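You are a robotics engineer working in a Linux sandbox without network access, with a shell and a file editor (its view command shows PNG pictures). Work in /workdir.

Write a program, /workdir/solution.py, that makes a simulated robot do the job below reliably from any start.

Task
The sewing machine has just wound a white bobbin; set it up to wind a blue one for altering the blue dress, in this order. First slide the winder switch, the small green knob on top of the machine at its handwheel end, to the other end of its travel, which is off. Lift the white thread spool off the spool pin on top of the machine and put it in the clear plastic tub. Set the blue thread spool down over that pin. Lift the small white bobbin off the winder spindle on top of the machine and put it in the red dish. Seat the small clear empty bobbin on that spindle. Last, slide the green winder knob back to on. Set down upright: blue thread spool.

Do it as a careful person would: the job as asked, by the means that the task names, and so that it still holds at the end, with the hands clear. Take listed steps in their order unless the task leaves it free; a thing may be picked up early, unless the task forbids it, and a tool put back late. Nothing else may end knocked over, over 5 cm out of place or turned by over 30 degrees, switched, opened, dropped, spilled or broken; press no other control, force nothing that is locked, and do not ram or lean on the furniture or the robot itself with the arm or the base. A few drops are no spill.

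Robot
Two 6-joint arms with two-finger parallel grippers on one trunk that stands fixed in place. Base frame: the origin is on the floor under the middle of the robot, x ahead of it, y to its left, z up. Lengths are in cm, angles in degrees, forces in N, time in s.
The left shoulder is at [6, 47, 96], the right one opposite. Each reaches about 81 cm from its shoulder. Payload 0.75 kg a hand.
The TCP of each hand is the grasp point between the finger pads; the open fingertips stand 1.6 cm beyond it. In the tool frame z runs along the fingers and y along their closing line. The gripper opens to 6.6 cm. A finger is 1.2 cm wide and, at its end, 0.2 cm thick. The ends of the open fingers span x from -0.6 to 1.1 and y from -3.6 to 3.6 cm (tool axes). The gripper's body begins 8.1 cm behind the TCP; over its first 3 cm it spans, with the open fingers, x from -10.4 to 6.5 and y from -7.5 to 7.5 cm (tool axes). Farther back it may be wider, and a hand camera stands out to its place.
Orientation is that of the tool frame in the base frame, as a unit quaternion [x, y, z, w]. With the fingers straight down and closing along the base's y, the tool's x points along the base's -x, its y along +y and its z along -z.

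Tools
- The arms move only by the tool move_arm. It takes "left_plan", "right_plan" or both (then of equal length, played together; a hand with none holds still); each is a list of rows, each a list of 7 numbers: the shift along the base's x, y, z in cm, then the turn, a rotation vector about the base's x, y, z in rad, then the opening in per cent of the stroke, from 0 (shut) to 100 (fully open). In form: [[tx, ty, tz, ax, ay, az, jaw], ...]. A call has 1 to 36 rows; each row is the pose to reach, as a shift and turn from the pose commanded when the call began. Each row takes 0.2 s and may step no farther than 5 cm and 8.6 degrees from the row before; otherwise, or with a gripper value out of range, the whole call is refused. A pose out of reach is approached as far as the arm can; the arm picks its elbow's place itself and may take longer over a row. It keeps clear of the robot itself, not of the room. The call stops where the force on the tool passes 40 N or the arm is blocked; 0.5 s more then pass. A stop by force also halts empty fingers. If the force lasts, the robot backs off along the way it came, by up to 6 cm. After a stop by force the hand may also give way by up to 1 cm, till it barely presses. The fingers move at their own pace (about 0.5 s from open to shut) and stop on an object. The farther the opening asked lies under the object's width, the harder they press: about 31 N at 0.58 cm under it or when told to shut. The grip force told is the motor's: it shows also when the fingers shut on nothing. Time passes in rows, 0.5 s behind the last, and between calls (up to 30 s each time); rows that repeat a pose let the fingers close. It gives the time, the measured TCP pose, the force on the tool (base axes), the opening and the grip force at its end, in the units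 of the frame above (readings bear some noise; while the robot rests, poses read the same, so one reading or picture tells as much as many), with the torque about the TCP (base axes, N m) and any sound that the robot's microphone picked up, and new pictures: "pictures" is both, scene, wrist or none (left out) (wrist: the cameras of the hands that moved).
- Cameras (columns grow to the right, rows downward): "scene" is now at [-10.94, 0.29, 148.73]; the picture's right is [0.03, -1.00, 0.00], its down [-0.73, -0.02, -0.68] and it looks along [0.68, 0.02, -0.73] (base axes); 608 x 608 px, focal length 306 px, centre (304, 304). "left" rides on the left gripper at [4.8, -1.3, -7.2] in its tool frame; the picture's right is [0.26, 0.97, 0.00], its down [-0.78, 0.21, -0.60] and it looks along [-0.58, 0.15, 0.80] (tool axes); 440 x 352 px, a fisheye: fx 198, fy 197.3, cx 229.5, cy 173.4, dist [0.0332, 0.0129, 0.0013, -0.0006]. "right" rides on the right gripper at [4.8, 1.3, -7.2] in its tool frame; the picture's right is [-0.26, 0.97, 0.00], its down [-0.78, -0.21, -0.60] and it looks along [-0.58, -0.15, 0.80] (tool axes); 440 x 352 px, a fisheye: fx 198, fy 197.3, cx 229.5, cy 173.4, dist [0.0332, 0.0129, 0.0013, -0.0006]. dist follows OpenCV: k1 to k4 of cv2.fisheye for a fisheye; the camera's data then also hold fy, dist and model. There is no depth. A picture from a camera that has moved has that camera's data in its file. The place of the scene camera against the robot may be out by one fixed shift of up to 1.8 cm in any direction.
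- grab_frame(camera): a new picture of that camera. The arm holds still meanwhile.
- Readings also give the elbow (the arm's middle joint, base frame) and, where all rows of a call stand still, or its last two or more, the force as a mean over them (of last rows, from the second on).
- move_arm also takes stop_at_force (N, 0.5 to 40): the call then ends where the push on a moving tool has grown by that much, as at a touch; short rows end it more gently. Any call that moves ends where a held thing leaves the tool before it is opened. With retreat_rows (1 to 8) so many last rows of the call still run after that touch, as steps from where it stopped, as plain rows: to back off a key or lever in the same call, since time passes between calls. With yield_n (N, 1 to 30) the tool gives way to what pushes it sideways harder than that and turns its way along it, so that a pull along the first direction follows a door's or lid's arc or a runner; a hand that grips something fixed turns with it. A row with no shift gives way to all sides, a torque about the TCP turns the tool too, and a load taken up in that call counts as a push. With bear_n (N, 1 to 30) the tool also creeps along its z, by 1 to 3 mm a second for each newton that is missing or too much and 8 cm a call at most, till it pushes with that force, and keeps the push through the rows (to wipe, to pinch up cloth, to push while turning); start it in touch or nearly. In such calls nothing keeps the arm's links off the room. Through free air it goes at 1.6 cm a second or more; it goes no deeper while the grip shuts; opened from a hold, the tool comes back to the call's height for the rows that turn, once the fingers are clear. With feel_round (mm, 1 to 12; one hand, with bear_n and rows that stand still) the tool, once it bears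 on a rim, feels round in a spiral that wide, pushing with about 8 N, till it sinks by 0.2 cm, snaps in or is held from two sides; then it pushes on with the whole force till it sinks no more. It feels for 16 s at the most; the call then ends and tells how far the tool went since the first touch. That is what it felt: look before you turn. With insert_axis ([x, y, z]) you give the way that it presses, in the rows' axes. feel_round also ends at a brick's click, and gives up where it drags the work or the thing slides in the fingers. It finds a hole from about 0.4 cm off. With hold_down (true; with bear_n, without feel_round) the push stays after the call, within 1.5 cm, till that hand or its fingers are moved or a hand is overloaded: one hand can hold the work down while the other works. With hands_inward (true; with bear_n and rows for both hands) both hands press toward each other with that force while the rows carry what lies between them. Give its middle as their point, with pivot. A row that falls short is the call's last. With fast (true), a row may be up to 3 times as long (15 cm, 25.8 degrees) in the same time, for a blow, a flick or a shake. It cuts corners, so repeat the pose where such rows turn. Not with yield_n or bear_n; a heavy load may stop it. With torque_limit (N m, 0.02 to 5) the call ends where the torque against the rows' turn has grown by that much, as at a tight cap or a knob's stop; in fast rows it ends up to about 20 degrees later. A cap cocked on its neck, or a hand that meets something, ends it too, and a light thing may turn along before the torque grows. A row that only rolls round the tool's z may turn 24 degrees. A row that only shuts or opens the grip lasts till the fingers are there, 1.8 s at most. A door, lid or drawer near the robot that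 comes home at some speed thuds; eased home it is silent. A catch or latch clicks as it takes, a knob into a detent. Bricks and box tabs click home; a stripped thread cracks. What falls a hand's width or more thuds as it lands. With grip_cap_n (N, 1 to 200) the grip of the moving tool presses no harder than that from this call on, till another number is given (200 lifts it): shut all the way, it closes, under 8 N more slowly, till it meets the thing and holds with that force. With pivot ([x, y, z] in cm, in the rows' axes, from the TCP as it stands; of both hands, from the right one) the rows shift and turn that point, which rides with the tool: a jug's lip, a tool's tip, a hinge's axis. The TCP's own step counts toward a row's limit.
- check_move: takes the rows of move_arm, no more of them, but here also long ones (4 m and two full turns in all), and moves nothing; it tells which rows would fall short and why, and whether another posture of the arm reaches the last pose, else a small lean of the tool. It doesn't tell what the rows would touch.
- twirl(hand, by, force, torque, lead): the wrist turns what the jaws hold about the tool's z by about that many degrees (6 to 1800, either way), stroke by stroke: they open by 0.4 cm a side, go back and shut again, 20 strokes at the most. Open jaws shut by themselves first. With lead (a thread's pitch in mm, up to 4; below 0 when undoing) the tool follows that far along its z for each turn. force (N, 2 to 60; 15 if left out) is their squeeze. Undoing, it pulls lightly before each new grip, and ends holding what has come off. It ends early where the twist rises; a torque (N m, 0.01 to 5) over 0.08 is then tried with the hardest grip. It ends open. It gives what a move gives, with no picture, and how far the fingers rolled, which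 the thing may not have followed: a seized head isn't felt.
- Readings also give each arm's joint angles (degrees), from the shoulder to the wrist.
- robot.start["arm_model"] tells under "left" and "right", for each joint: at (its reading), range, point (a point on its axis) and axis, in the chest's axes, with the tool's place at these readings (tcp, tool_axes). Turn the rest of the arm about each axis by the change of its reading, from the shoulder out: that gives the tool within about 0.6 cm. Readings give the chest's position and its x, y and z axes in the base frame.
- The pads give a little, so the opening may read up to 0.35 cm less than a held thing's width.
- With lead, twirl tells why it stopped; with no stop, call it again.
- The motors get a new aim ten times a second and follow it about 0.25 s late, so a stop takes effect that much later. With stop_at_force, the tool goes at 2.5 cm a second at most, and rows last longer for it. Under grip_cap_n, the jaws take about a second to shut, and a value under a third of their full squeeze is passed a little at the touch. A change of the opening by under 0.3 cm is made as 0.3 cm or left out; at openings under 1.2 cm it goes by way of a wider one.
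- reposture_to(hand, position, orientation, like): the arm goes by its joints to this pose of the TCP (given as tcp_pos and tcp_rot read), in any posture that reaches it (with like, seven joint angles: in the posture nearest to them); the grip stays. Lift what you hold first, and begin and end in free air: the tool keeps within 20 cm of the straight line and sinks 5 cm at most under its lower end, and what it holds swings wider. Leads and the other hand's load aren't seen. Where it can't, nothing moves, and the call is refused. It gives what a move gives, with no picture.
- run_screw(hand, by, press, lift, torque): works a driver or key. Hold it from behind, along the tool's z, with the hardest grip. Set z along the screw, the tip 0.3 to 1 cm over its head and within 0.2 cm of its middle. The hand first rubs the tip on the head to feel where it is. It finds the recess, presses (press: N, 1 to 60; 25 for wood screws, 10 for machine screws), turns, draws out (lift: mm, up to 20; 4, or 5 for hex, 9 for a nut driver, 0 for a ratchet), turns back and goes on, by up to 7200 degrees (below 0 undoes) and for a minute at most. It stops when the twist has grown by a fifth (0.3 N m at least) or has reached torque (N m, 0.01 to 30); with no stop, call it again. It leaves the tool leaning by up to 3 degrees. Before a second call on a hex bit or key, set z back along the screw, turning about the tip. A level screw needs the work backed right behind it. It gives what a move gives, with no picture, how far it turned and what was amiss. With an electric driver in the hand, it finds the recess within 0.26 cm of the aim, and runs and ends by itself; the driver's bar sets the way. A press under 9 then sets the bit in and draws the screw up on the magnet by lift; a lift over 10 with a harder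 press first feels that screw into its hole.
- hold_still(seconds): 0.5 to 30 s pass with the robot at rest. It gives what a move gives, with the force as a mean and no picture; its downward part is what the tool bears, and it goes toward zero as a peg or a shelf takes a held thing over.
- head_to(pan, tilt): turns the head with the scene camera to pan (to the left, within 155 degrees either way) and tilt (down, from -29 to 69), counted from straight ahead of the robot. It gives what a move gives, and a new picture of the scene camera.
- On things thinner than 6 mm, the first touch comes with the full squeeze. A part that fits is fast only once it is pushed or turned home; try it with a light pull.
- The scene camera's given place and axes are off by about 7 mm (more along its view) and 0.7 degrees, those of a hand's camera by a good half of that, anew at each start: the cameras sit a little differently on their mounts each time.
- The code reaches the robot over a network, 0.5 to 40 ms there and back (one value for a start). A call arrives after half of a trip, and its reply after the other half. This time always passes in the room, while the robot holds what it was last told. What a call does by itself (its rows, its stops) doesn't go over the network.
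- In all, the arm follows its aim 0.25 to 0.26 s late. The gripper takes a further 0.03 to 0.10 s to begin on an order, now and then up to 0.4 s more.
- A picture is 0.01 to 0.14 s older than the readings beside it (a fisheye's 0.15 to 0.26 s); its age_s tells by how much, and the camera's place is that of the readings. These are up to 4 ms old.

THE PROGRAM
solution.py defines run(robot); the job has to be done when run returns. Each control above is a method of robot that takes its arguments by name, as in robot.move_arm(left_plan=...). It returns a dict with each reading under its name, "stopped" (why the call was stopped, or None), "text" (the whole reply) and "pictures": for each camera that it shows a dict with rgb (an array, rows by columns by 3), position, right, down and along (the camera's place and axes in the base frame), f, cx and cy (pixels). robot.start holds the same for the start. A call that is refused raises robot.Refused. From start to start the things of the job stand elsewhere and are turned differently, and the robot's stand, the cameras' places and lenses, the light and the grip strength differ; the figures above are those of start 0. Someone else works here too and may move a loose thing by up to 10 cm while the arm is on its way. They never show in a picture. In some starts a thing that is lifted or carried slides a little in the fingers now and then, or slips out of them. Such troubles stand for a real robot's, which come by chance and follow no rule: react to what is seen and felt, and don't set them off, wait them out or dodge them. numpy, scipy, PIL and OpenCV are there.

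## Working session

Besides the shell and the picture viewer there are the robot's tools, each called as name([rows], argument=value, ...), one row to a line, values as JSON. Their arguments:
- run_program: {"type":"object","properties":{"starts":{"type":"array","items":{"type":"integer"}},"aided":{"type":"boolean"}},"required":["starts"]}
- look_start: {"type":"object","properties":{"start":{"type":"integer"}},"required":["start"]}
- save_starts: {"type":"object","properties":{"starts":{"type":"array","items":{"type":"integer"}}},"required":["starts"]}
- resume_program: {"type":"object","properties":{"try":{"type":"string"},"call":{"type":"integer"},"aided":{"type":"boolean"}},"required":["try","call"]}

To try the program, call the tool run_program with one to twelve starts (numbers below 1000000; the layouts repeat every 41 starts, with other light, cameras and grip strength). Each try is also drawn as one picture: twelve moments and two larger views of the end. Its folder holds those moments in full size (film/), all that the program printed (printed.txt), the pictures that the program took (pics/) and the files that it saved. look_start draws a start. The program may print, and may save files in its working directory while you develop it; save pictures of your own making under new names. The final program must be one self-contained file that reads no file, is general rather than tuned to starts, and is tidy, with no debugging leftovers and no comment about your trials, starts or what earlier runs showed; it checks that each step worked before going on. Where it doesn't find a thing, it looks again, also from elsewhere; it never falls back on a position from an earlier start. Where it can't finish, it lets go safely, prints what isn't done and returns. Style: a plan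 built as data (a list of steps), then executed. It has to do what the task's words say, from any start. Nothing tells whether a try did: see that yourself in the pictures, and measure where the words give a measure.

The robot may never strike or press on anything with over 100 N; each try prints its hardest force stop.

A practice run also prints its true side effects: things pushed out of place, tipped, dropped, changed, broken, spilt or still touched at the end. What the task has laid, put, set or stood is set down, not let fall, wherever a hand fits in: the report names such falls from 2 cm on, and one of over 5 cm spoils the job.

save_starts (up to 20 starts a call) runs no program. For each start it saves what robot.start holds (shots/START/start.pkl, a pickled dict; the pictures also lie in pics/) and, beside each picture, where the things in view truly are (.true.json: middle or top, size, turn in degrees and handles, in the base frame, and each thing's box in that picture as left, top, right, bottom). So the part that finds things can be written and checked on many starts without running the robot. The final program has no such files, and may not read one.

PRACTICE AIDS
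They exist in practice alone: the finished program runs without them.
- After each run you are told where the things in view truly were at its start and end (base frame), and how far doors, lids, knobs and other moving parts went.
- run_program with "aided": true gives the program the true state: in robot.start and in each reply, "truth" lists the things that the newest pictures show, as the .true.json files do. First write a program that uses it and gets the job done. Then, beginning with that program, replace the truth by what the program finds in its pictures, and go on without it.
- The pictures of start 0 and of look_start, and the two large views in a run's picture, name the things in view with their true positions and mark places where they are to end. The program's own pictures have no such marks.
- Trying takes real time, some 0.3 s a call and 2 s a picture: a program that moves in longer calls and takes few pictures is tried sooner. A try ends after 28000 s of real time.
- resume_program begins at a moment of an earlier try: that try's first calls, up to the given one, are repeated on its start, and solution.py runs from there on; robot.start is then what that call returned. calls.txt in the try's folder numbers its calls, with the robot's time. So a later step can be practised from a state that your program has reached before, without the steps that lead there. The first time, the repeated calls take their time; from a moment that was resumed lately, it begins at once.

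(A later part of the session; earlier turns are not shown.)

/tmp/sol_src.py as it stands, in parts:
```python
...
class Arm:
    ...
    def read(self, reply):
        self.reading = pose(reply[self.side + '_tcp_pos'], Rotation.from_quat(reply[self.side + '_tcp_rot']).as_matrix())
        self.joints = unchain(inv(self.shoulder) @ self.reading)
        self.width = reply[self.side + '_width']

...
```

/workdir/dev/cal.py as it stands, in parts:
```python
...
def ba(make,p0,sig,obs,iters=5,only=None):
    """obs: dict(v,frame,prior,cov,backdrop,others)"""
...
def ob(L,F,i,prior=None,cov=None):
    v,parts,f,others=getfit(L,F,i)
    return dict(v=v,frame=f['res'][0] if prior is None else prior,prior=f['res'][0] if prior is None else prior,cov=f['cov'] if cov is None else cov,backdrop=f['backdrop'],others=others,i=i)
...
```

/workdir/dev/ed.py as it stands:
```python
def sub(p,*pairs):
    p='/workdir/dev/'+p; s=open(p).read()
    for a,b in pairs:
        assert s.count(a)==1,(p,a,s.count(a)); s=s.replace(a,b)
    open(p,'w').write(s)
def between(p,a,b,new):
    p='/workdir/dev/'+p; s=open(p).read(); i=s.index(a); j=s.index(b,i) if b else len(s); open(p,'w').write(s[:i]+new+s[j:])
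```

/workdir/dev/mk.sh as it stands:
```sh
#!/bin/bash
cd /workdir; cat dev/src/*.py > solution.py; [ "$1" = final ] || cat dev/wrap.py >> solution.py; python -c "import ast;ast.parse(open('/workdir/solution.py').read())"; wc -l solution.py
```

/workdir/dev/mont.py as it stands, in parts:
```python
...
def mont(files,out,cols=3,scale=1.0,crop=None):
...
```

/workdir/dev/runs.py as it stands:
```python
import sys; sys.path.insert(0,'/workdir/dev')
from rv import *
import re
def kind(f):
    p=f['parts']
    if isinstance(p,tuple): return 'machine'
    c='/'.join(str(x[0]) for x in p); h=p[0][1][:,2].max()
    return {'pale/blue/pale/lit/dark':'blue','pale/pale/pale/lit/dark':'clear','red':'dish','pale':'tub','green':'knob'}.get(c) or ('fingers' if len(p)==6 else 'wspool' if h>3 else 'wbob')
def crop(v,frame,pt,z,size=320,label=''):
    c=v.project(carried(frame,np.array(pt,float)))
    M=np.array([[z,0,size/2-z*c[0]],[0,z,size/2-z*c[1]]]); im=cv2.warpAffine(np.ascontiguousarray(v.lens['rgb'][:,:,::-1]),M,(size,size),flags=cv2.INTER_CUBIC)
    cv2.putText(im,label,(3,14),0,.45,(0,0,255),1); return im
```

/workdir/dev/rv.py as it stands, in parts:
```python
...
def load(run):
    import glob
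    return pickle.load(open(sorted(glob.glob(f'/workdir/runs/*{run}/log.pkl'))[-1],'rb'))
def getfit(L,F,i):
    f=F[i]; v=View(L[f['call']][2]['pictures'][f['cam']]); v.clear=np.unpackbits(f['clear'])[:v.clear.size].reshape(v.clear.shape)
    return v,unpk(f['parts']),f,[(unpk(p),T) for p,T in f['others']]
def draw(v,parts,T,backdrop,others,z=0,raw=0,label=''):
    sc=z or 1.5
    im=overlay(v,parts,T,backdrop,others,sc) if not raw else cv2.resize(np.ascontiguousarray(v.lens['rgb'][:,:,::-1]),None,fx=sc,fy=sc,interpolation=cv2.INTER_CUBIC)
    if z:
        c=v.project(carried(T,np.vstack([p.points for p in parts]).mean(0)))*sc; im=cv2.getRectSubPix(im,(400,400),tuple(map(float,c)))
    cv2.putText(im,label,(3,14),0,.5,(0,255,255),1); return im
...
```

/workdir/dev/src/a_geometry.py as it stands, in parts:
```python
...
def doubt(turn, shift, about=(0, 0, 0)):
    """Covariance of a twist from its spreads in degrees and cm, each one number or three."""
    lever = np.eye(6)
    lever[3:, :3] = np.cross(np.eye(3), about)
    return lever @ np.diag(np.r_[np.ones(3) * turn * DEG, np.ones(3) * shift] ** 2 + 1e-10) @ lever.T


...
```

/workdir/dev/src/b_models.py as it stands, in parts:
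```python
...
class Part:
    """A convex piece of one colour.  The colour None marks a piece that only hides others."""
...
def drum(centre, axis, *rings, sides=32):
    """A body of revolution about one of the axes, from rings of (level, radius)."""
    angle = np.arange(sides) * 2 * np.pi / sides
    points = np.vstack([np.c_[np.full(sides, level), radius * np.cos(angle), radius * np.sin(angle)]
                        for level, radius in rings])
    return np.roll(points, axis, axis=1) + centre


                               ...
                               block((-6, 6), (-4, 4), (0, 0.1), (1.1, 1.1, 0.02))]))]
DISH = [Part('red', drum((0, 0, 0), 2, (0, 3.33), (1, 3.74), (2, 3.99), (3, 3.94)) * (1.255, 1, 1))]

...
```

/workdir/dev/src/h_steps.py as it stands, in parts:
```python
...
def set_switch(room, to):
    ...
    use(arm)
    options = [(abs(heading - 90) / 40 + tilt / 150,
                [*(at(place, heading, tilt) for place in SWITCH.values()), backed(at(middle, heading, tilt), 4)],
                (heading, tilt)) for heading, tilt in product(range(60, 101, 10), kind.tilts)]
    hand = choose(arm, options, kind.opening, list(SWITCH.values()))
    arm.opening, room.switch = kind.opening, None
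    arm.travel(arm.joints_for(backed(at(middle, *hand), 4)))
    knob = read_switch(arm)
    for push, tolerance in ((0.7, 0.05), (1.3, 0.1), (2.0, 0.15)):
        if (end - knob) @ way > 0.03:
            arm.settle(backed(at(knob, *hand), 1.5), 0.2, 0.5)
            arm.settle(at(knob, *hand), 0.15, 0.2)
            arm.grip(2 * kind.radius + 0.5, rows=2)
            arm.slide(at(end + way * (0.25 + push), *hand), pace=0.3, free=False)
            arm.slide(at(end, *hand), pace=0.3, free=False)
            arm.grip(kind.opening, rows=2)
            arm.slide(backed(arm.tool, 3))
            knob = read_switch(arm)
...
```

```bash
cd /workdir/runs; for s in 7 10 14; do echo "#### $s"; grep -n "read_switch" 010_start$s/log.txt | head -8; tail -n 32 010_start$s/log.txt | cut -c1-210; done
```

```text
#### 7
17:== read_switch call5 ['right']
28:== read_switch call13 ['right']
396:== read_switch call177 ['right']
418:== read_switch call184 ['right']
  look True tool [-0.9  -1.57 33.47] off [ 0.14  0.16 -0.04 -0.71 -2.07 -1.6 ] left [ 0.09 -0.14  0.01] [-0.01  0.02 -0.02] 
    fit#138 call176 pale/pale/pale/lit/metal share 0.94 n 70 moved [ 0.03 -0.01 -0.03] [0. 0. 0.]
  sight clear bobbin True [ 0.03 -0.01 28.37]
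  choose (90, 30)
  r call177 t400 n11 at [-0.66 -4.92 34.45] err [ 0.04 -0.15  0.17] dq [-0.25  0.35 -0.88  0.28  0.78  0.37] w 3.58 F [-18.7, -9.0, -12.5]
== read_switch call177 ['right']
    fit#139 call178 machine share 0.77 n 193 moved 0.07 [0.   0.09 0.01]
  look True tool [-0.6  -4.94 34.46] off [ 0.13  0.18 -0.05 -0.69 -2.09 -1.62] left [ 0.09 -0.03 -0.03] [ 0.   -0.03 -0.04] 
    fit#140 call178 green share 0.95 n 56 moved [-0.71  0.    0.  ] [-0. -0.  0.]
  r call179 t402 n4 at [-1.33 -3.73 31.5 ] err [ 0.07 -0.02 -0.2 ] dq [-0.06  0.39 -0.29  0.03  0.26 -0.15] w 3.58 F [-13.0, -4.4, -9.9]
  r call180 t404 n2 at [-1.38 -3.02 30.22] err [0.02 0.05 0.08] dq [-0.    0.12 -0.3   0.12  0.15  0.  ] w 3.58 F [12.1, 5.2, 6.0]
  grip call181 2.1 -> 2.08 0.0
  !! stopped stopped in row 13 (right hand): the force on the tool passed its limit at 40 N (the readings are from after the stop); the commanded pose is now the measured one | t: 407.8
left_tcp_pos: [30.19, 47.05, 116.15]
left_tcp_rot: [0.001, 1.0, 0.002, 0.003]
left_contact_force: [0.7, -0.1, 0.4]
left_ft_torque: [0.0, 0.0, -0.01]
left_width: 4.38
left_grasp_force: 0.0
left_joint angles: [0.1, -19.2, 0.0, 90.1, -0.2, 108.9, -0.1]
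left_elbow: [1.71, 47.0, 126.31]
right_tc
  XX c182 the right arm stopped: stopped in row 13 (right hand): the force on the tool passed its limit at 40 N (the readings are from after the stop); the commanded pose is now the measured one
  choose [ 0.44 -4.67 34.15]
  r call183 t410 n6 at [ 0.26 -4.64 35.28] err [-0.18  0.03  1.13] dq [ 0.24 -0.82 -0.79 -0.4   0.07  0.06] w 2.08 F [6.3, 1.6, 3.0]
  choose (90, 30)
  r call184 t412 n4 at [-0.61 -4.74 34.21] err [ 0.09  0.04 -0.08] dq [ 0.09  0.27 -0.37 -0.26  0.07 -0.23] w 3.36 F [-5.1, -1.4, -5.7]
== read_switch call184 ['right']
    fit#141 call185 machine share 0.79 n 190 moved 0.04 [0.01 0.02 0.03]
  look True tool [-0.61 -4.73 34.24] off [ 0.13  0.19 -0.05 -0.69 -2.09 -1.62] left [ 0.11 -0.03 -0.01] [-0.02 -0.03 -0.06] 
    fit#142 call185 green share 0.96 n 57 moved [0.69 0.   0.  ] [-0. -0. -0.]
  r call186 t418 n17 at [-20.95 -32.59  39.97] err [0.05 0.02 0.19] dq [ 1.41  0.57 -0.85 -1.81  0.88  0.12] w 3.36 F [2.6, -0.6, 0.5]
#### 10
17:== read_switch call5 ['right']
28:== read_switch call13 ['right']
344:== read_switch call145 ['right']
367:== read_switch call153 ['right']
  sight clear bobbin True [-0.01  0.   28.34]
  choose (90, 25)
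  route 2
  r call145 t317 n22 at [-0.65 -4.5  34.49] err [ 0.05 -0.12  0.04] dq [-0.18  0.29 -0.58  0.14  0.5   0.2 ] w 3.33 F [-19.8, -7.6, -15.0]
== read_switch call145 ['right']
    fit#126 call146 machine share 0.76 n 197 moved 0.1 [ 0.15 -0.04 -0.18]
  look True tool [-0.67 -4.53 34.49] off [ 0.3   0.79 -1.39 -2.36 -0.31 -2.72] left [-0.05  0.13 -0.13] [ 0.03  0.05 -0.01] 
    fit#127 call146 green share 0.90 n 58 moved [-0.72 -0.   -0.  ] [ 0. -0.  0.]
  r call147 t319 n4 at [-1.15 -3.4  31.41] err [ 0.27  0.09 -0.36] dq [-0.13  1.05 -1.04  0.28  0.45  0.09] w 3.33 F [21.9, 10.5, 10.8]
  r call148 t321 n2 at [-1.35 -3.5  31.84] err [ 0.07 -0.01  0.07] dq [-0.02  0.23 -0.54 -0.06  0.31 -0.05] w 3.33 F [16.8, 8.0, 8.7]
  r call149 t323 n3 at [-1.43 -2.98 30.32] err [-0.   -0.03  0.15] dq [-0.06 -0.18  0.06  0.11 -0.08 -0.01] w 3.33 F [-6.0, -2.9, -4.8]
  grip call150 2.1 -> 2.12 0.0
  !! stopped stopped in row 12 (right hand): the force on the tool passed its limit at 40 N (the readings are from after the stop); the commanded pose is now the measured one | t: 326.5
left_tcp_pos: [30.07, 46.9, 116.08]
left_tcp_rot: [0.0, 1.0, 0.0, 0.003]
left_contact_force: [0.3, 0.0, -0.3]
left_ft_torque: [0.0, -0.03, 0.0]
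left_width: 4.38
left_grasp_force: 0.0
left_joint angles: [0.2, -19.5, 0.0, 90.5, 0.0, 108.7, 0.1]
left_elbow: [1.61, 47.02, 126.29]
right_tcp_pos:
  XX c151 the right arm stopped: stopped in row 12 (right hand): the force on the tool passed its limit at 40 N (the readings are from after the stop); the commanded pose is now the measured one
  choose [ 0.32 -4.24 34.3 ]
  r call152 t329 n6 at [ 0.13 -4.33 35.92] err [-0.19 -0.09  1.62] dq [ 0.19 -0.09 -3.21 -0.43  1.33  0.62] w 2.12 F [-20.5, -7.7, -14.8]
  choose (90, 25)
  r call153 t331 n5 at [-0.56 -4.24 34.07] err [ 0.14  0.15 -0.38] dq [ 0.09  0.17  0.48 -0.06 -0.66 -0.3 ] w 3.42 F [3.5, 2.3, -0.2]
== read_switch call153 ['right']
    fit#128 call154 machine share 0.75 n 187 moved 0.03 [ 0.02  0.02 -0.03]
  look True tool [-0.53 -4.25 34.09] off [ 0.3   0.79 -1.38 -2.35 -0.31 -2.73] left [-0.04  0.14 -0.16] [ 0.03  0.02 -0.03] 
    fit#129 call154 green share 0.98 n 59 moved [0.69 0.   0.  ] [-0. -0. -0.]
  r call155 t336 n17 at [-21.07 -32.7   40.12] err [0.11 0.06 0.15] dq [ 1.31  0.7  -0.86 -1.56  0.87 -0.23] w 3.42 F [2.7, 1.0, 1.5]
#### 14
17:== read_switch call5 ['right']
29:== read_switch call14 ['right']
350:== read_switch call156 ['right']
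362:== read_switch call165 ['right']
    fit#119 call149 machine share 0.82 n 270 moved 0.01 [0.02 0.01 0.05]
  look True tool [-0.16 -0.19 31.75] off [-0.2   0.26 -0.58 -0.11  0.04 -3.79] left [0.12 0.05 0.08] [ 0.02 -0.    0.01] load clear bobbin grip [ 0.65 -0.03  2.  ] tilt 28.8 foot [ 0.12  0.08 29.33] axis [0.06 
  r call150 t338 n6 C at [-0.23 -0.23 30.81] err [0.02 0.01 0.41] dq [-0.07 -0.22 -0.29  0.2   0.03 -0.15] w 1.78 F [-7.8, -3.7, -5.7]
== let_go call150 ['right']
  r call151 t340 n1 C at [-0.24 -0.21 30.83] err [-0.01  0.02  0.02] dq [ 0.02 -0.01 -0.02  0.01  0.   -0.03] w 1.78 F [0.6, 1.5, 1.2]
  grip call152 2.45 -> 2.48 0.0
  grip call153 3.6 -> 3.59 0.0
  r call154 t344 n5 at [-0.94 -1.32 33.97] err [ 0.1  -0.11 -0.  ] dq [-0.09 -0.11  0.21 -0.15 -0.29  0.05] w 3.59 F [-0.5, -2.1, -2.9]
    fit#120 call155 machine share 0.74 n 294 moved 0.02 [-0.01 -0.01 -0.03]
  look True tool [-0.93 -1.34 33.98] off [-0.2   0.25 -0.58 -0.11  0.04 -3.78] left [0.08 0.05 0.06] [ 0.02 -0.02 -0.01] 
    fit#121 call155 pale/pale/pale/lit/metal share 0.92 n 73 moved [ 0.01 -0.02 -0.07] [ 0. -0. -0.]
  sight clear bobbin True [ 0.01 -0.02 28.33]
  choose (90, 25)
  route 2
  r call156 t350 n21 at [-0.44 -4.34 34.45] err [0.26 0.05 0.  ] dq [-0.12  0.88 -1.48  0.2   0.54  0.67] w 3.29 F [16.6, 6.7, 10.1]
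== read_switch call156 ['right']
    fit#122 call157 machine share 0.78 n 197 moved 0.09 [-0.01  0.01 -0.13]
  look True tool [-0.48 -4.4  34.46] off [-0.22  0.36 -0.66 -0.08  0.09 -3.82] left [-0.01  0.01 -0.07] [ 0.06  0.01 -0.04] 
    fit#123 call157 green share 0.86 n 56 moved [-0.72 -0.   -0.  ] [ 0. -0.  0.]
  r call158 t352 n4 at [-1.34 -3.66 31.72] err [ 0.08 -0.17 -0.05] dq [-0.26  0.11 -0.08  0.16  0.21 -0.07] w 3.29 F [-11.0, -4.8, -9.0]
  r call159 t354 n3 at [-1.39 -2.95 30.46] err [0.03 0.01 0.3 ] dq [-0.04  0.14 -0.77  0.08  0.53  0.16] w 3.29 F [6.3, 2.1, 2.7]
  r call160 t356 n2 at [-1.44 -2.95 30.09] err [-0.02  0.01 -0.08] dq [ 0.06  0.03  0.06 -0.12 -0.01  0.08] w 3.29 F [-2.9, -1.8, -4.0]
  grip call161 2.1 -> 2.07 0.0
  r call162 t361 n13 C at [ 0.51 -2.9  30.04] err [-0.44  0.05 -0.13] dq [ 0.2   0.35 -0.48  0.14  1.49  0.02] w 2.26 F [11.9, 4.6, 11.3]
  r call163 t362 n3 C at [-0.07 -2.88 30.27] err [-0.07  0.07  0.1 ] dq [ 0.12  0.   -0.22 -0.06  0.18  0.  ] w 2.07 F [-13.2, -6.3, -9.0]
  grip call164 3.4 -> 3.4 0.0
  r call165 t366 n5 at [-0.19 -4.04 33.86] err [-0.13 -0.14  0.3 ] dq [-0.07 -0.13 -0.4   0.01  0.61  0.18] w 3.4 F [-17.9, -8.0, -12.2]
== read_switch call165 ['right']
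    fit#124 call166 machine share 0.76 n 193 moved 0.08 [-0.01 -0.01 -0.05]
  look True tool [-0.26 -4.01 33.86] off [-0.21  0.41 -0.7  -0.08  0.1  -3.83] left [-0.04  0.   -0.1 ] [ 0.03  0.07 -0.03] 
    fit#125 call166 green share 0.88 n 59 moved [0.77 0.   0.  ] [-0. -0. -0.]
  r call167 t370 n17 at [-21.   -32.44  39.86] err [0.1  0.05 0.02] dq [ 0.4  -0.02 -0.02 -0.36 -0.3  -0.06] w 3.4 F [7.4, 0.1, 8.6]
```

```bash
cd /workdir; grep -n "def set_switch" -A38 dev/src_v1/*.py | cut -d- -f3- | head -60; for s in 4 7 10 12 14 25; do echo "## $s"; awk '/== read_switch/{on=1} /== take|== search/{on=0} on&&(/ C at/||/green/)' runs/010_start$s/log.txt | cut -c1-170; done
```

```text
dev/src_v1/f_skills.py:349:def set_switch(room, to):
    arm, end, kind = room.arms['right'], SWITCH[to], KNOB_KIND
    wake(arm)
    options = []
    for heading, tilt in product(range(60, 101, 10), kind.tilts):
        tools = [grasp(kind, place, heading, tilt) for place in SWITCH.values()]
        options.append((abs(heading - 90) / 40 + tilt / 150, tools + [backed(tools[0], 4)], (heading, tilt)))
    heading, tilt = choose(arm, options, kind.opening, list(SWITCH.values()))
    arm.opening, room.switch = kind.opening, None
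    arm.travel(arm.joints_for(backed(grasp(kind, (SWITCH['on'] + SWITCH['off']) / 2, heading, tilt), 4)))
    for extra in (0.4, 1.0, 1.8, 2.5):
        knob = read_switch(arm)
        if abs(knob[0] - end[0]) < 0.08:
            room.switch = to
            return
        arm.settle(backed(grasp(kind, knob, heading, tilt), 1.5), 0.2, 0.5)
        arm.settle(grasp(kind, knob, heading, tilt), 0.15, 0.2)
        arm.grip(1.3)
        way = np.sign(end[0] - knob[0])
        arm.slide(grasp(kind, end + (way * extra, 0, 0), heading, tilt), pace=0.3, free=False)
        arm.follow([arm.joints], free=False)
        arm.grip(kind.opening)
        arm.slide(backed(arm.tool, 3))
    raise Trouble(f'the winder knob does not stay at {to}')


def vessel_berth(vessel):
    if vessel.name == 'tub':
        spots = [(0, 0), (1.5, 0), (-1.5, 0), (0, 0.8), (0, -0.8), (3, 0), (-3, 0)]
        return Berth([carried(vessel.pose, (x, y, 0.4)) for x, y in spots], (0, 7, 14, 20), 7, 4, [])
    return Berth([carried(vessel.pose, (0, 0, 2.35))], (0,), 6, 1, [])


def put_in(room, name, vessel):
    thing, vessel = room.things[name], room.things[vessel]
    if vessel.pose is None:
        find_tub(room) if vessel.name == 'tub' else survey(room.arms['right'], vessel)
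    arm = min(room.arms.values(), key=lambda arm: norm(arm.base(arm.state)[:2, 3] - vessel.pose[:2, 3]))
    fetch(arm, thing, vessel_berth(vessel))
## 4
    fit#11 call6 green share 0.96 n 56 moved [0.69 0.   0.  ] [-0. -0. -0.]
  r call10 t26 n12 C at [-1.78 -3.11 30.04] err [ 0.57 -0.16 -0.13] dq [-0.33  0.52 -0.59 -0.3  -0.41 -0.17] w 2.17 F [15.2, 6.3, 5.3]
  r call11 t28 n3 C at [-1.54 -2.96 30.42] err [-0.14 -0.01  0.25] dq [ 0.06 -0.41  0.2   0.01 -0.   -0.08] w 2.1 F [-9.3, -4.6, -4.5]
    fit#13 call14 green share 0.95 n 59 moved [-0.7   0.01  0.01] [-0. -0. -0.]
    fit#118 call145 green share 0.96 n 55 moved [-0.72  0.01  0.01] [-0. -0.  0.]
  r call149 t316 n12 C at [ 0.42 -2.76 29.97] err [-0.53  0.19 -0.2 ] dq [ 0.28  0.13  0.13  0.42  1.   -0.09] w 2.29 F [16.8, 7.5, 12.9]
  r call150 t317 n3 C at [-0.01 -2.99 30.32] err [-0.01 -0.04  0.15] dq [-0.03 -0.05 -0.21 -0.    0.22 -0.03] w 2.08 F [3.1, 1.2, 1.3]
    fit#120 call153 green share 0.95 n 61 moved [0.69 0.   0.  ] [-0. -0. -0.]
## 7
    fit#11 call6 green share 1.00 n 56 moved [0.7  0.   0.01] [-0. -0. -0.]
  r call10 t27 n13 C at [-1.8  -3.31 30.06] err [ 0.55 -0.24 -0.08] dq [-0.5   0.06  0.22  0.13 -1.09 -0.37] w 2.18 F [13.1, 4.9, 2.1]
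  r call11 t29 n3 C at [-1.38 -3.13 30.12] err [ 0.02 -0.05 -0.02] dq [-0.03 -0.14  0.26 -0.09 -0.22  0.21] w 2.11 F [-4.1, -1.5, -2.3]
    fit#13 call14 green share 0.97 n 61 moved [-0.7   0.01  0.01] [-0. -0.  0.]
    fit#140 call178 green share 0.95 n 56 moved [-0.71  0.    0.  ] [-0. -0.  0.]
    fit#142 call185 green share 0.96 n 57 moved [0.69 0.   0.  ] [-0. -0. -0.]
## 10
    fit#11 call6 green share 0.95 n 58 moved [0.69 0.   0.01] [-0.  0. -0.]
  r call10 t27 n13 C at [-1.77 -3.17 30.  ] err [ 0.58 -0.1  -0.14] dq [-0.39  0.64 -0.64  0.11 -0.44 -0.38] w 2.2 F [8.0, 3.1, -1.9]
  r call11 t29 n3 C at [-1.32 -3.14 30.26] err [ 0.08 -0.07  0.11] dq [-0.05 -0.05 -0.16 -0.14 -0.01  0.1 ] w 2.1 F [3.3, 1.4, 2.9]
    fit#13 call14 green share 0.94 n 63 moved [-0.7   0.01  0.01] [-0. -0.  0.]
    fit#127 call146 green share 0.90 n 58 moved [-0.72 -0.   -0.  ] [ 0. -0.  0.]
    fit#129 call154 green share 0.98 n 59 moved [0.69 0.   0.  ] [-0. -0. -0.]
## 12
    fit#11 call6 green share 0.85 n 55 moved [0.71 0.01 0.01] [-0. -0.  0.]
  r call10 t27 n13 C at [-1.76 -2.94 29.98] err [ 0.59 -0.11 -0.2 ] dq [-0.42  0.41 -0.14 -0.27 -0.78 -0.33] w 2.19 F [9.1, 5.3, -2.3]
  r call11 t29 n3 C at [-1.29 -2.78 30.25] err [0.11 0.04 0.07] dq [-0.14  0.24 -0.41  0.26  0.22 -0.39] w 2.1 F [-0.4, -0.2, -0.3]
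    fit#13 call14 green share 0.85 n 61 moved [-0.69  0.01  0.01] [-0. -0.  0.]
    fit#108 call130 green share 0.73 n 56 moved [-0.72  0.01  0.01] [-0. -0.  0.]
  r call134 t301 n13 C at [ 0.29 -2.61 30.13] err [-0.66  0.09 -0.05] dq [ 0.41 -0.11  0.19  0.3   1.11 -0.19] w 2.21 F [-24.0, -13.5, -15.3]
  r call135 t303 n2 C at [ 0.05 -2.75 30.07] err [ 0.05 -0.06 -0.12] dq [-0.1   0.08  0.09  0.01 -0.05 -0.27] w 2.1 F [-4.2, -2.0, -6.2]
    fit#110 call138 green share 0.90 n 61 moved [0.68 0.02 0.01] [-0. -0. -0.]
## 14
    fit#11 call6 green share 0.96 n 54 moved [0.69 0.   0.01] [-0.  0. -0.]
  r call11 t29 n12 C at [-1.81 -3.05 30.07] err [ 0.54 -0.1  -0.1 ] dq [-0.33  0.31 -0.22 -0.07 -0.83  0.  ] w 2.22 F [20.9, 9.9, 10.2]
  r call12 t30 n3 C at [-1.34 -3.   30.13] err [ 0.06 -0.05 -0.03] dq [-0.04  0.11 -0.15 -0.09  0.11 -0.09] w 2.11 F [-6.6, -3.6, -3.9]
    fit#13 call15 green share 0.85 n 62 moved [-0.71  0.    0.  ] [-0. -0. -0.]
    fit#123 call157 green share 0.86 n 56 moved [-0.72 -0.   -0.  ] [ 0. -0.  0.]
  r call162 t361 n13 C at [ 0.51 -2.9  30.04] err [-0.44  0.05 -0.13] dq [ 0.2   0.35 -0.48  0.14  1.49  0.02] w 2.26 F [11.9, 4.6, 11.3]
  r call163 t362 n3 C at [-0.07 -2.88 30.27] err [-0.07  0.07  0.1 ] dq [ 0.12  0.   -0.22 -0.06  0.18  0.  ] w 2.07 F [-13.2, -6.3, -9.0]
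    fit#125 call166 green share 0.88 n 59 moved [0.77 0.   0.  ] [-0. -0. -0.]
## 25
    fit#11 call6 green share 0.92 n 59 moved [0.7  0.01 0.01] [-0. -0. -0.]
  r call10 t26 n12 C at [-1.81 -2.85 30.32] err [ 0.54 -0.03  0.14] dq [ 0.1  -0.1  -0.18  0.19 -1.43 -0.07] w 2.31 F [9.1, -11.1, -1.4]
  r call11 t28 n3 C at [-1.48 -2.81 30.42] err [-0.08  0.01  0.23] dq [ 0.03 -0.35  0.03 -0.12  0.01  0.17] w 2.1 F [-3.7, 4.1, -3.1]
    fit#13 call14 green share 0.95 n 63 moved [-0.69  0.01  0.01] [-0. -0.  0.]
    fit#104 call123 green share 0.84 n 57 moved [-0.71  0.02  0.01] [-0.  0.  0.]
  r call127 t282 n13 C at [ 0.42 -2.73 30.09] err [-0.53 -0.04 -0.09] dq [-0.2  -0.16  0.49 -0.05  1.03  0.12] w 2.31 F [-8.2, 8.5, -2.1]
  r call128 t284 n3 C at [ 0.07 -2.76 30.12] err [ 0.07 -0.07 -0.07] dq [-0.04  0.03  0.07 -0.05 -0.28  0.14] w 2.1 F [7.1, -13.7, 6.3]
    fit#106 call131 green share 0.92 n 63 moved [0.68 0.01 0.01] [-0. -0. -0.]
```

```bash
cd /workdir/runs; for s in 10 12 14; do echo "## $s"; grep -E "^==|spot|sight|best_grasp|way|XX|xx|route" 010_start$s/log.txt | cut -c1-150 | sed 's/  */ /g'; done
```

```text
## 10
== read_switch call5 ['right']
== read_switch call13 ['right']
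== search call14 ['', 'tub']
 spot tub [-6. 62. 0.] False (array([-1.48, 69.84, 0. ]), array([-0., -0., 1.]), False)
 best_grasp left white spool -1.47 (-50, 65)
 best_grasp left white spool -0.53 (-50, 65)
 best_grasp right white spool 0.49 (40, 50)
== take call15 ['right', 'white spool', '', '']
 route 2
 sight white spool True [ 1.95 8.46 28.31]
 sight white spool True [ 1.91 8.45 28.32]
 sight white spool True [ 1.93 8.45 28.32]
== stand_in call25 ['right', '']
 way (array([-0.8 , 14.36, 28.14]), 40, 0)
 route 2
== let_go call30 ['right', '']
 sight white spool True [-0.77 14.41 28.16]
 best_grasp left white spool 0.11 (-40, 50)
== take call35 ['left', 'white spool', '', '']
 route 3
 sight white spool True [-0.86 14.47 28.17]
 sight white spool True [-0.84 14.49 28.17]
 sight white spool True [-0.82 14.49 28.17]
== stand_in call49 ['left', '', 'tub']
 way (array([-1.48, 69.84, 0.4 ]), -40, 14)
 route 3
 sight tub True [-1.27 70.31 -0.08]
== let_go call55 ['left', '']
 sight white spool True [-1.16 70.23 0.35]
 sight tub True [-1.25 70.28 -0.09]
== search call61 ['', 'blue spool']
== look_at call61 ['right', '', '']
 spot dish [ -3. -19. 0.] False (array([ -9.22, -28.72, 0. ]), array([-0., 0., 1.]), False)
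 spot clear bobbin [ -3. -19. 0.] False (array([ -1.61, -16.94, -0. ]), array([-0., -0., 1.]), False)
 spot blue spool [ -3. -19. 0.] False (array([ -2.56, -11.36, 0. ]), array([ 0., -0., 1.]), False)
 best_grasp right blue spool 0.41 (60, 50)
== take call64 ['right', 'blue spool', '', '']
 route 2
 sight blue spool True [ -2.73 -11.69 -0.05]
 sight blue spool True [ -2.75 -11.63 -0.1 ]
 sight blue spool True [ -2.76 -11.57 -0.1 ]
== thread_onto call75 ['right', '']
 way (array([ 2. , 8.5, 28.3]), 40, 0)
 route 4
== let_go call90 ['right']
 sight blue spool True [ 2.04 8.46 28.3 ]
 best_grasp right white bobbin 0.57 (40, 25)
== take call95 ['right', 'white bobbin', '', '']
 route 2
 sight white bobbin True [-0.01 -0.02 28.39]
 sight white bobbin True [-0.01 -0.03 28.39]
 sight white bobbin True [-0. -0.03 28.38]
== stand_in call105 ['right', '', 'dish']
 way (array([ -9.22, -28.72, 2.35]), 50, 0)
 route 2
 sight dish True [ -9.42 -29.13 -0.29]
== let_go call110 ['right', '']
 sight white bobbin True [ -9.2 -28.92 2.27]
 sight dish True [ -9.45 -29.11 -0.56]
 best_grasp right clear bobbin 0.59 (60, 25)
== take call116 ['right', 'clear bobbin', '', '']
 route 2
 sight clear bobbin True [ -1.78 -16.98 0. ]
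 sight clear bobbin True [ -1.75 -16.88 -0.03]
 sight clear bobbin True [ -1.79 -16.89 -0.05]
== thread_onto call126 ['right', '']
 way (array([ 0. , 0. , 28.4]), 40, 0)
 route 4
== let_go call139 ['right']
 sight clear bobbin True [-0.01 0. 28.34]
 route 2
== read_switch call145 ['right']
 XX c151 the right arm stopped: stopped in row 12 (right hand): the force on the tool passed its limit at 40 N (the readings are from after the stop)
== read_switch call153 ['right']
## 12
== read_switch call5 ['right']
== read_switch call13 ['right']
== search call14 ['', 'tub']
 spot tub [-6. 62. 0.] False (array([-0.48, 73.72, -0. ]), array([0., 0., 1.]), False)
 best_grasp left white spool -0.45 (-50, 55)
== take call15 ['left', 'white spool', '', '']
 sight white spool True [ 1.95 8.56 28.29]
 sight white spool True [ 1.95 8.56 28.3 ]
 sight white spool True [ 1.96 8.56 28.3 ]
== stand_in call29 ['left', '', 'tub']
 way (array([-0.48, 73.72, 0.4 ]), 50, 20)
 route 2
 sight tub True [-0.79 73.84 -0.35]
== let_go call35 ['left', '']
 sight white spool True [-0.58 73.87 0.02]
 sight tub True [-0.67 73.83 -0.42]
== search call41 ['', 'blue spool']
== look_at call41 ['right', '', '']
 spot dish [ -3. -19. 0.] False (array([-10.6 , -25.29, -0. ]), array([ 0., -0., 1.]), False)
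 spot clear bobbin [ -3. -19. 0.] False (array([ -1.1 , -26.84, 0. ]), array([ 0., -0., 1.]), False)
 spot blue spool [ -3. -19. 0.] False (array([ -3.31, -13.24, 0. ]), array([-0., -0., 1.]), False)
 best_grasp right blue spool 0.52 (80, 35)
== take call44 ['right', 'blue spool', '', '']
 route 3
 sight blue spool True [ -3.48 -13.66 0.1 ]
 sight blue spool True [ -3.51 -13.68 0.02]
 sight blue spool True [ -3.5 -13.64 -0.07]
== thread_onto call55 ['right', '']
 way (array([ 2. , 8.5, 28.3]), 50, 0)
 route 4
== let_go call69 ['right']
 sight blue spool True [ 2.01 8.52 28.34]
 best_grasp right white bobbin 0.59 (50, 20)
== take call74 ['right', 'white bobbin', '', '']
 sight white bobbin True [-0. -0.03 28.39]
 sight white bobbin True [-0.01 -0.01 28.39]
 sight white bobbin True [-0.01 -0.01 28.39]
== stand_in call86 ['right', '', 'dish']
 way (array([-10.6 , -25.29, 2.35]), 80, 0)
 route 2
 sight dish True [-10.88 -25.74 -0.55]
== let_go call91 ['right', '']
 sight white bobbin True [-10.69 -25.7 2.26]
 sight dish True [-10.89 -25.76 -0.54]
 best_grasp right clear bobbin 0.53 (-90, 20)
== take call97 ['right', 'clear bobbin', '', '']
 route 3
 sight clear bobbin True [ -1.28 -26.92 0.04]
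 sight clear bobbin True [ -1.33 -26.91 0.04]
 sight clear bobbin True [ -1.38 -26.99 0. ]
== thread_onto call109 ['right', '']
 way (array([ 0. , 0. , 28.4]), 50, 0)
 route 3
== let_go call123 ['right']
 sight clear bobbin True [ 0.01 -0.02 28.34]
== read_switch call129 ['right']
== read_switch call137 ['right']
## 14
== read_switch call5 ['right']
== read_switch call14 ['right']
== search call15 ['', 'tub']
 spot tub [-6. 62. 0.] False (array([-13.18, 72.8 , -0. ]), array([-0., -0., 1.]), False)
 best_grasp left white spool -1.39 (-50, 65)
 best_grasp left white spool -0.42 (-50, 65)
 best_grasp right white spool 0.49 (40, 50)
== take call16 ['right', 'white spool', '', '']
 route 2
 sight white spool True [ 1.94 8.46 28.29]
 sight white spool True [ 1.89 8.44 28.3 ]
 sight white spool True [ 1.92 8.46 28.3 ]
== stand_in call27 ['right', '']
 way (array([-0.8 , 14.88, 28.14]), 50, 0)
 route 2
== let_go call32 ['right', '']
 sight white spool True [-0.73 14.9 28.15]
 best_grasp left white spool -0.36 (-50, 50)
== take call37 ['left', 'white spool', '', '']
 route 3
 sight white spool True [-0.74 14.97 28.16]
 sight white spool True [-0.72 14.96 28.16]
 sight white spool True [-0.73 14.96 28.15]
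== stand_in call51 ['left', '', 'tub']
 way (array([-13.18, 72.8 , 0.4 ]), 40, 14)
 route 3
 sight tub True [-12.8 72.96 -0.17]
== let_go call59 ['left', '']
 sight white spool True [-12.36 73.2 0.24]
 sight tub True [-12.35 73.12 -0.19]
== search call65 ['', 'blue spool']
== look_at call65 ['right', '', '']
 spot dish [ -3. -19. 0.] False (array([-11.27, -24.07, 0. ]), array([ 0., -0., 1.]), False)
 spot clear bobbin [ -3. -19. 0.] False (array([ 5.09, -24.5 , 0. ]), array([0., 0., 1.]), False)
 spot blue spool [ -3. -19. 0.] False (array([ 3.11, -14.23, 0. ]), array([ 0., -0., 1.]), False)
 best_grasp right blue spool 0.42 (50, 50)
== take call68 ['right', 'blue spool', '', '']
 route 2
 sight blue spool True [ 3.04 -14.35 -0.06]
 sight blue spool True [ 3.05 -14.35 -0.08]
 sight blue spool True [ 3.07 -14.31 -0.08]
== thread_onto call79 ['right', '']
 way (array([ 2. , 8.5, 28.3]), 40, 0)
 route 3
== let_go call98 ['right']
 sight blue spool True [ 1.93 8.44 28.28]
 best_grasp right white bobbin 0.55 (50, 30)
== take call103 ['right', 'white bobbin', '', '']
 route 2
 sight white bobbin True [-0.01 -0.03 28.39]
 sight white bobbin True [-0.02 -0.03 28.38]
 sight white bobbin True [-0.01 -0.03 28.39]
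== stand_in call114 ['right', '', 'dish']
 way (array([-11.27, -24.07, 2.35]), -30, 0)
 route 4
 sight dish True [-11.64 -23.94 -0.66]
== let_go call121 ['right', '']
 sight white bobbin True [-11.19 -23.86 2.35]
 sight dish True [-11.53 -23.96 -0.63]
 best_grasp right clear bobbin 0.57 (-30, 30)
== take call127 ['right', 'clear bobbin', '', '']
 route 2
 sight clear bobbin True [ 4.88 -24.39 0.06]
 sight clear bobbin True [ 4.87 -24.42 0.02]
 sight clear bobbin True [ 4.9 -24.47 -0.03]
== thread_onto call137 ['right', '']
 way (array([ 0. , 0. , 28.4]), 50, 0)
 route 3
== let_go call150 ['right']
 sight clear bobbin True [ 0.01 -0.02 28.33]
 route 2
== read_switch call156 ['right']
== read_switch call165 ['right']
```

```bash
cd /workdir; grep -E "fit#.* red " runs/010_start14/log.txt runs/010_start12/log.txt runs/010_start4/log.txt | cut -c1-140; cat dev/cal.py | head -70
```

```text
runs/010_start14/log.txt:    fit#54 call68 red share 1.00 n 36 moved [-0.43  0.03  0.  ] [ 0.   -0.   -2.02]
runs/010_start14/log.txt:    fit#55 call68 red share 1.00 n 36 moved [ 0.26 -0.08  0.  ] [ 0.    0.   11.55]
runs/010_start14/log.txt:    fit#56 call68 red share 1.00 n 36 moved [-0.02  0.73  0.  ] [ -0.   -0.  -14.5]
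runs/010_start14/log.txt:    fit#57 call68 red share 1.00 n 36 moved [ 0.26 -0.01  0.01] [ 0.    0.   25.01]
runs/010_start14/log.txt:    fit#98 call117 red share 0.91 n 91 moved [ 0.22  0.33 -0.66] [ 0.   -0.   -6.48]
runs/010_start14/log.txt:    fit#103 call127 red share 0.83 n 117 moved [-0.04 -0.11  0.03] [-0.    0.   -0.18]
runs/010_start12/log.txt:    fit#39 call44 red share 1.00 n 39 moved [-0.01 -0.24 -0.  ] [ 0.    0.   -4.24]
runs/010_start12/log.txt:    fit#40 call44 red share 1.00 n 39 moved [-0.65 -0.23 -0.  ] [-0.   -0.    9.69]
runs/010_start12/log.txt:    fit#41 call44 red share 1.00 n 38 moved [-0.08 -0.24  0.  ] [  0.     0.   -17.95]
runs/010_start12/log.txt:    fit#42 call44 red share 1.00 n 38 moved [ 0.58  0.36 -0.  ] [ 0.    0.   22.32]
runs/010_start12/log.txt:    fit#80 call88 red share 0.88 n 111 moved [-0.36 -0.4  -0.55] [-0.   -0.   -0.86]
runs/010_start12/log.txt:    fit#85 call97 red share 0.92 n 107 moved [-0.02 -0.02  0.  ] [-0.   -0.    1.89]
runs/010_start4/log.txt:    fit#52 call64 red share 1.00 n 51 moved [0.39 0.04 0.  ] [ 0.    0.   -2.63]
runs/010_start4/log.txt:    fit#53 call64 red share 0.98 n 50 moved [-0.24  0.49  0.  ] [-0.    0.   11.71]
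runs/010_start4/log.txt:    fit#54 call64 red share 1.00 n 51 moved [0.04 0.54 0.  ] [ -0.     0.   -16.95]
runs/010_start4/log.txt:    fit#55 call64 red share 0.98 n 51 moved [ 0.31  0.22 -0.  ] [ 0.    0.   26.02]
runs/010_start4/log.txt:    fit#93 call108 red share 0.75 n 120 moved [-0.1   0.28 -0.23] [-0.   0.  -0.1]
runs/010_start4/log.txt:    fit#100 call118 red share 0.86 n 119 moved [ 0.02 -0.1  -0.33] [ 0.   -0.    0.19]
exec(open('/workdir/dev/runs.py').read())
from scipy.spatial import cKDTree
RUNS=['007_start4','008_start0','008_start1','008_start2','008_start3','008_start6','008_start15']
def ba(make,p0,sig,obs,iters=5,only=None):
    """obs: dict(v,frame,prior,cov,backdrop,others)"""
    names=list(p0); p=np.array([p0[k] for k in names],float); P0=p.copy(); S=np.array([sig.get(k,.2) for k in names])
    for it in range(iters):
        parts=make(**dict(zip(names,p))); pert=[make(**dict(zip(names,p+.004*u))) for u in np.eye(len(p))]
        H=np.diag(1/S**2); g=(P0-p)/S**2; back=[]; rs=[]
        for o in obs:
            v,T=o['v'],o['frame']; ol=v.outline(parts,T,o['backdrop'],2,o['others'])
            if len(ol.points)<5: continue
            u,n=v.trace(ol,T); k=v.shows(u-2*n)&v.shows(u+2*n)
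            if k.sum()<8: continue
            J=v.slopes(ol,T,u,n)[k]; u,n,own=u[k],n[k],ol.owners[k]; off,st=v.edges(u,n,ol.cues[k],3 if it<2 else 2)
            eye=inv(T)[:3,3]; A=np.zeros((len(u),len(p)))
            for j,Q in enumerate(pert):
                for w in np.unique(own):
                    if Q[w].points.shape==parts[w].points.shape and np.allclose(Q[w].points,parts[w].points): continue
                    def sd(part):
                        pts,nr=part.outline(eye,.5*v.pixel); uu,nn=v.trace(Outline(pts,nr,None,None),T); i=cKDTree(uu).query(u[own==w])[1]
                        return ((uu[i]-u[own==w])*nn[i]).sum(1)
                    A[own==w,j]=np.clip((sd(Q[w])-sd(parts[w]))/.004,-60,60)
            w=st/(1+(off/(1.2 if it<2 else .6))**2)**2; K=inv(o['cov']); s=unscrew(inv(o['prior'])@T)
            D=inv(K+J.T@(J*w[:,None])); B=A.T@(J*w[:,None]); b=J.T@(w*off)-K@s
            H+=A.T@(A*w[:,None])-B@D@B.T; g+=A.T@(w*off)-B@D@b; back.append((o,D,B,b,s)); o['share']=((abs(off)<1.2)&(st>0)).mean(); rs.append(o['share'])
        d=np.linalg.solve(H,g); p+=d
        for o,D,B,b,s in back: o['frame']=o['prior']@screw(s+D@(b-B.T@d))
    print(len(back),'views share %.2f'%np.mean(rs),' '.join(f'{k}={x:.3f}({e:.3f})' for k,x,e in zip(names,p,np.sqrt(np.diag(inv(H))))),flush=True)
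    return dict(zip(names,p))
def ob(L,F,i,prior=None,cov=None):
    v,parts,f,others=getfit(L,F,i)
    return dict(v=v,frame=f['res'][0] if prior is None else prior,prior=f['res'][0] if prior is None else prior,cov=f['cov'] if cov is None else cov,backdrop=f['backdrop'],others=others,i=i)
def ground_of(F,K,i):
    js=[j for j in range(max(0,i-4),min(len(F),i+4)) if K[j]=='machine' and F[j]['call']==F[i]['call']]
    return F[js[0]]['res'][0] if js and F[js[0]]['res'][2]>.5 and F[js[0]]['res'][3]>40 else None
```

```bash
cd /workdir; python - <<'E'
exec(open('/workdir/dev/runs.py').read())
ims=[]
for run,idx in (('010_start14',(54,98,103)),('010_start12',(80,85)),('010_start4',(100,))):
    L,F=load(run)
    for i in idx:
        v,parts,f,others=getfit(L,F,i)
        ims.append(draw(v,parts,f['res'][0],f['backdrop'],others,2 if i>60 else 5,0,f"{run} #{i}"))
mont(ims,'/tmp/m.png',3,1)
E
```

```text
(no output)
```

View /tmp/m.png

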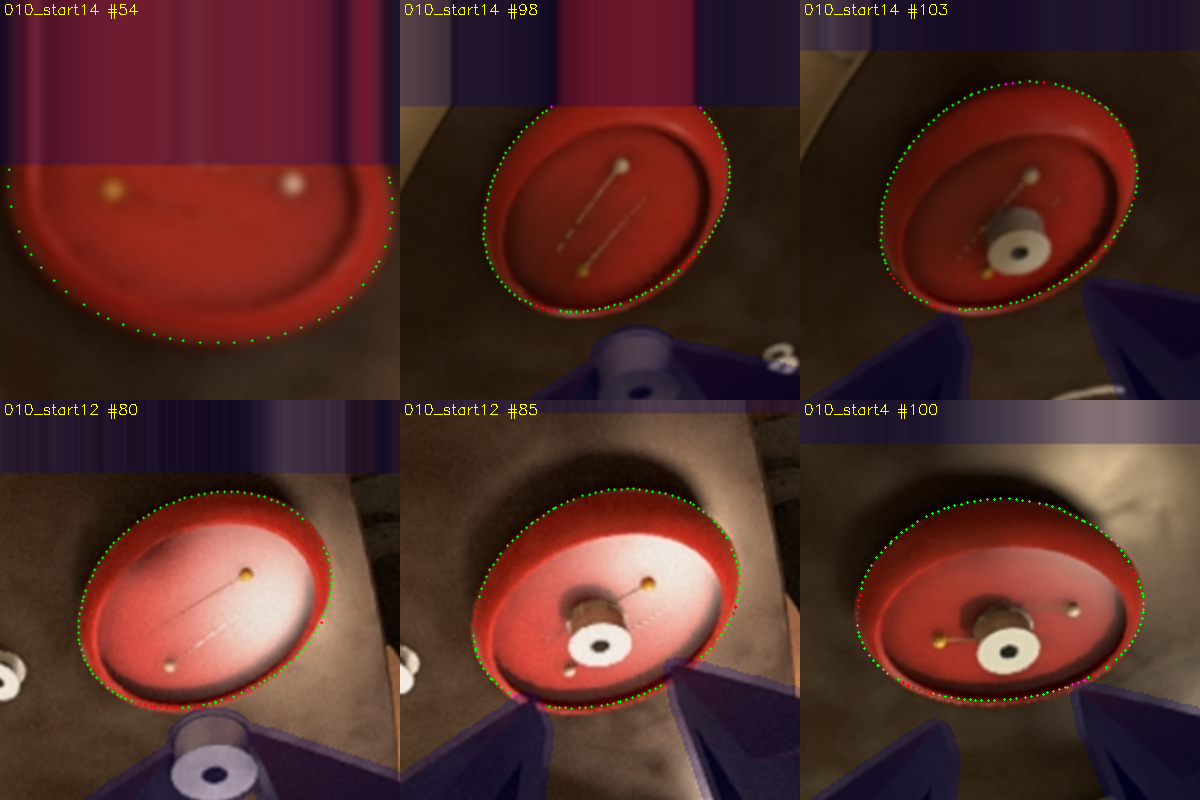

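```bash
cd /workdir; cat > /tmp/dishcal.py <<'E'
exec(open('/workdir/dev/cal.py').read())
import glob
obs=[]
for run in [r.split('/')[-1] for r in sorted(glob.glob('/workdir/runs/010_*')+glob.glob('/workdir/runs/009_*'))]:
    try: L,F=load(run)
    except Exception as e: print(run,e); continue
    K=[kind(f) for f in F]; seen=set()
    for i,f in enumerate(F):
        if K[i]=='dish' and f['res'][2]>.7 and f['res'][3]>45 and f['call'] not in seen:
            js=[j for j in range(len(F)) if K[j]=='machine' and F[j]['call']==f['call'] and F[j]['res'][2]>.5 and F[j]['res'][3]>40]
            if not js: continue
            seen.add(f['call']); G=F[js[-1]]['res'][0]; P=inv(G)@f['res'][0]; P[2,3]=0
            obs.append(ob(L,F,i,G@P,doubt((0.1,0.1,10),(.6,.6,.12))))
print(len(obs))
def make(r0,r1,r2,r3,r4,r5,s): return [Part('red',drum((0,0,0),2,(0,r0),(.6,r1),(1.3,r2),(2,r3),(2.6,r4),(3,r5))*(s,1,1))]
ba(make,dict(r0=3.33,r1=3.6,r2=3.82,r3=3.95,r4=3.93,r5=3.8,s=1.255),dict(s=.05),obs,7)
E
python /tmp/dishcal.py
```

```text
36
36 views share 0.95 r0=3.322(0.061) r1=3.595(0.020) r2=3.877(0.012) r3=4.008(0.008) r4=4.010(0.005) r5=3.777(0.016) s=1.248(0.002)
```

```bash
cd /workdir; python - <<'E'
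import sys; sys.path.insert(0,'dev')
from ed import *
sub('src/b_models.py',("DISH = [Part('red', drum((0, 0, 0), 2, (0, 3.33), (1, 3.74), (2, 3.99), (3, 3.94)) * (1.255, 1, 1))]",
"DISH = [Part('red', drum((0, 0, 0), 2, (0, 3.32), (0.6, 3.6), (1.3, 3.88), (2, 4.01), (2.6, 4.01), (3, 3.78))\n             * (1.248, 1, 1))]"))
sub('src/h_steps.py',("((0.7, 0.05), (1.3, 0.1), (2.0, 0.15))","((0.3, 0.06), (0.55, 0.1), (0.8, 0.15), (1.2, 0.15))"),("(end - knob) @ way > 0.03","(end - knob) @ way > 0.04"))
E
dev/mk.sh
```

```text
1566 solution.py
```

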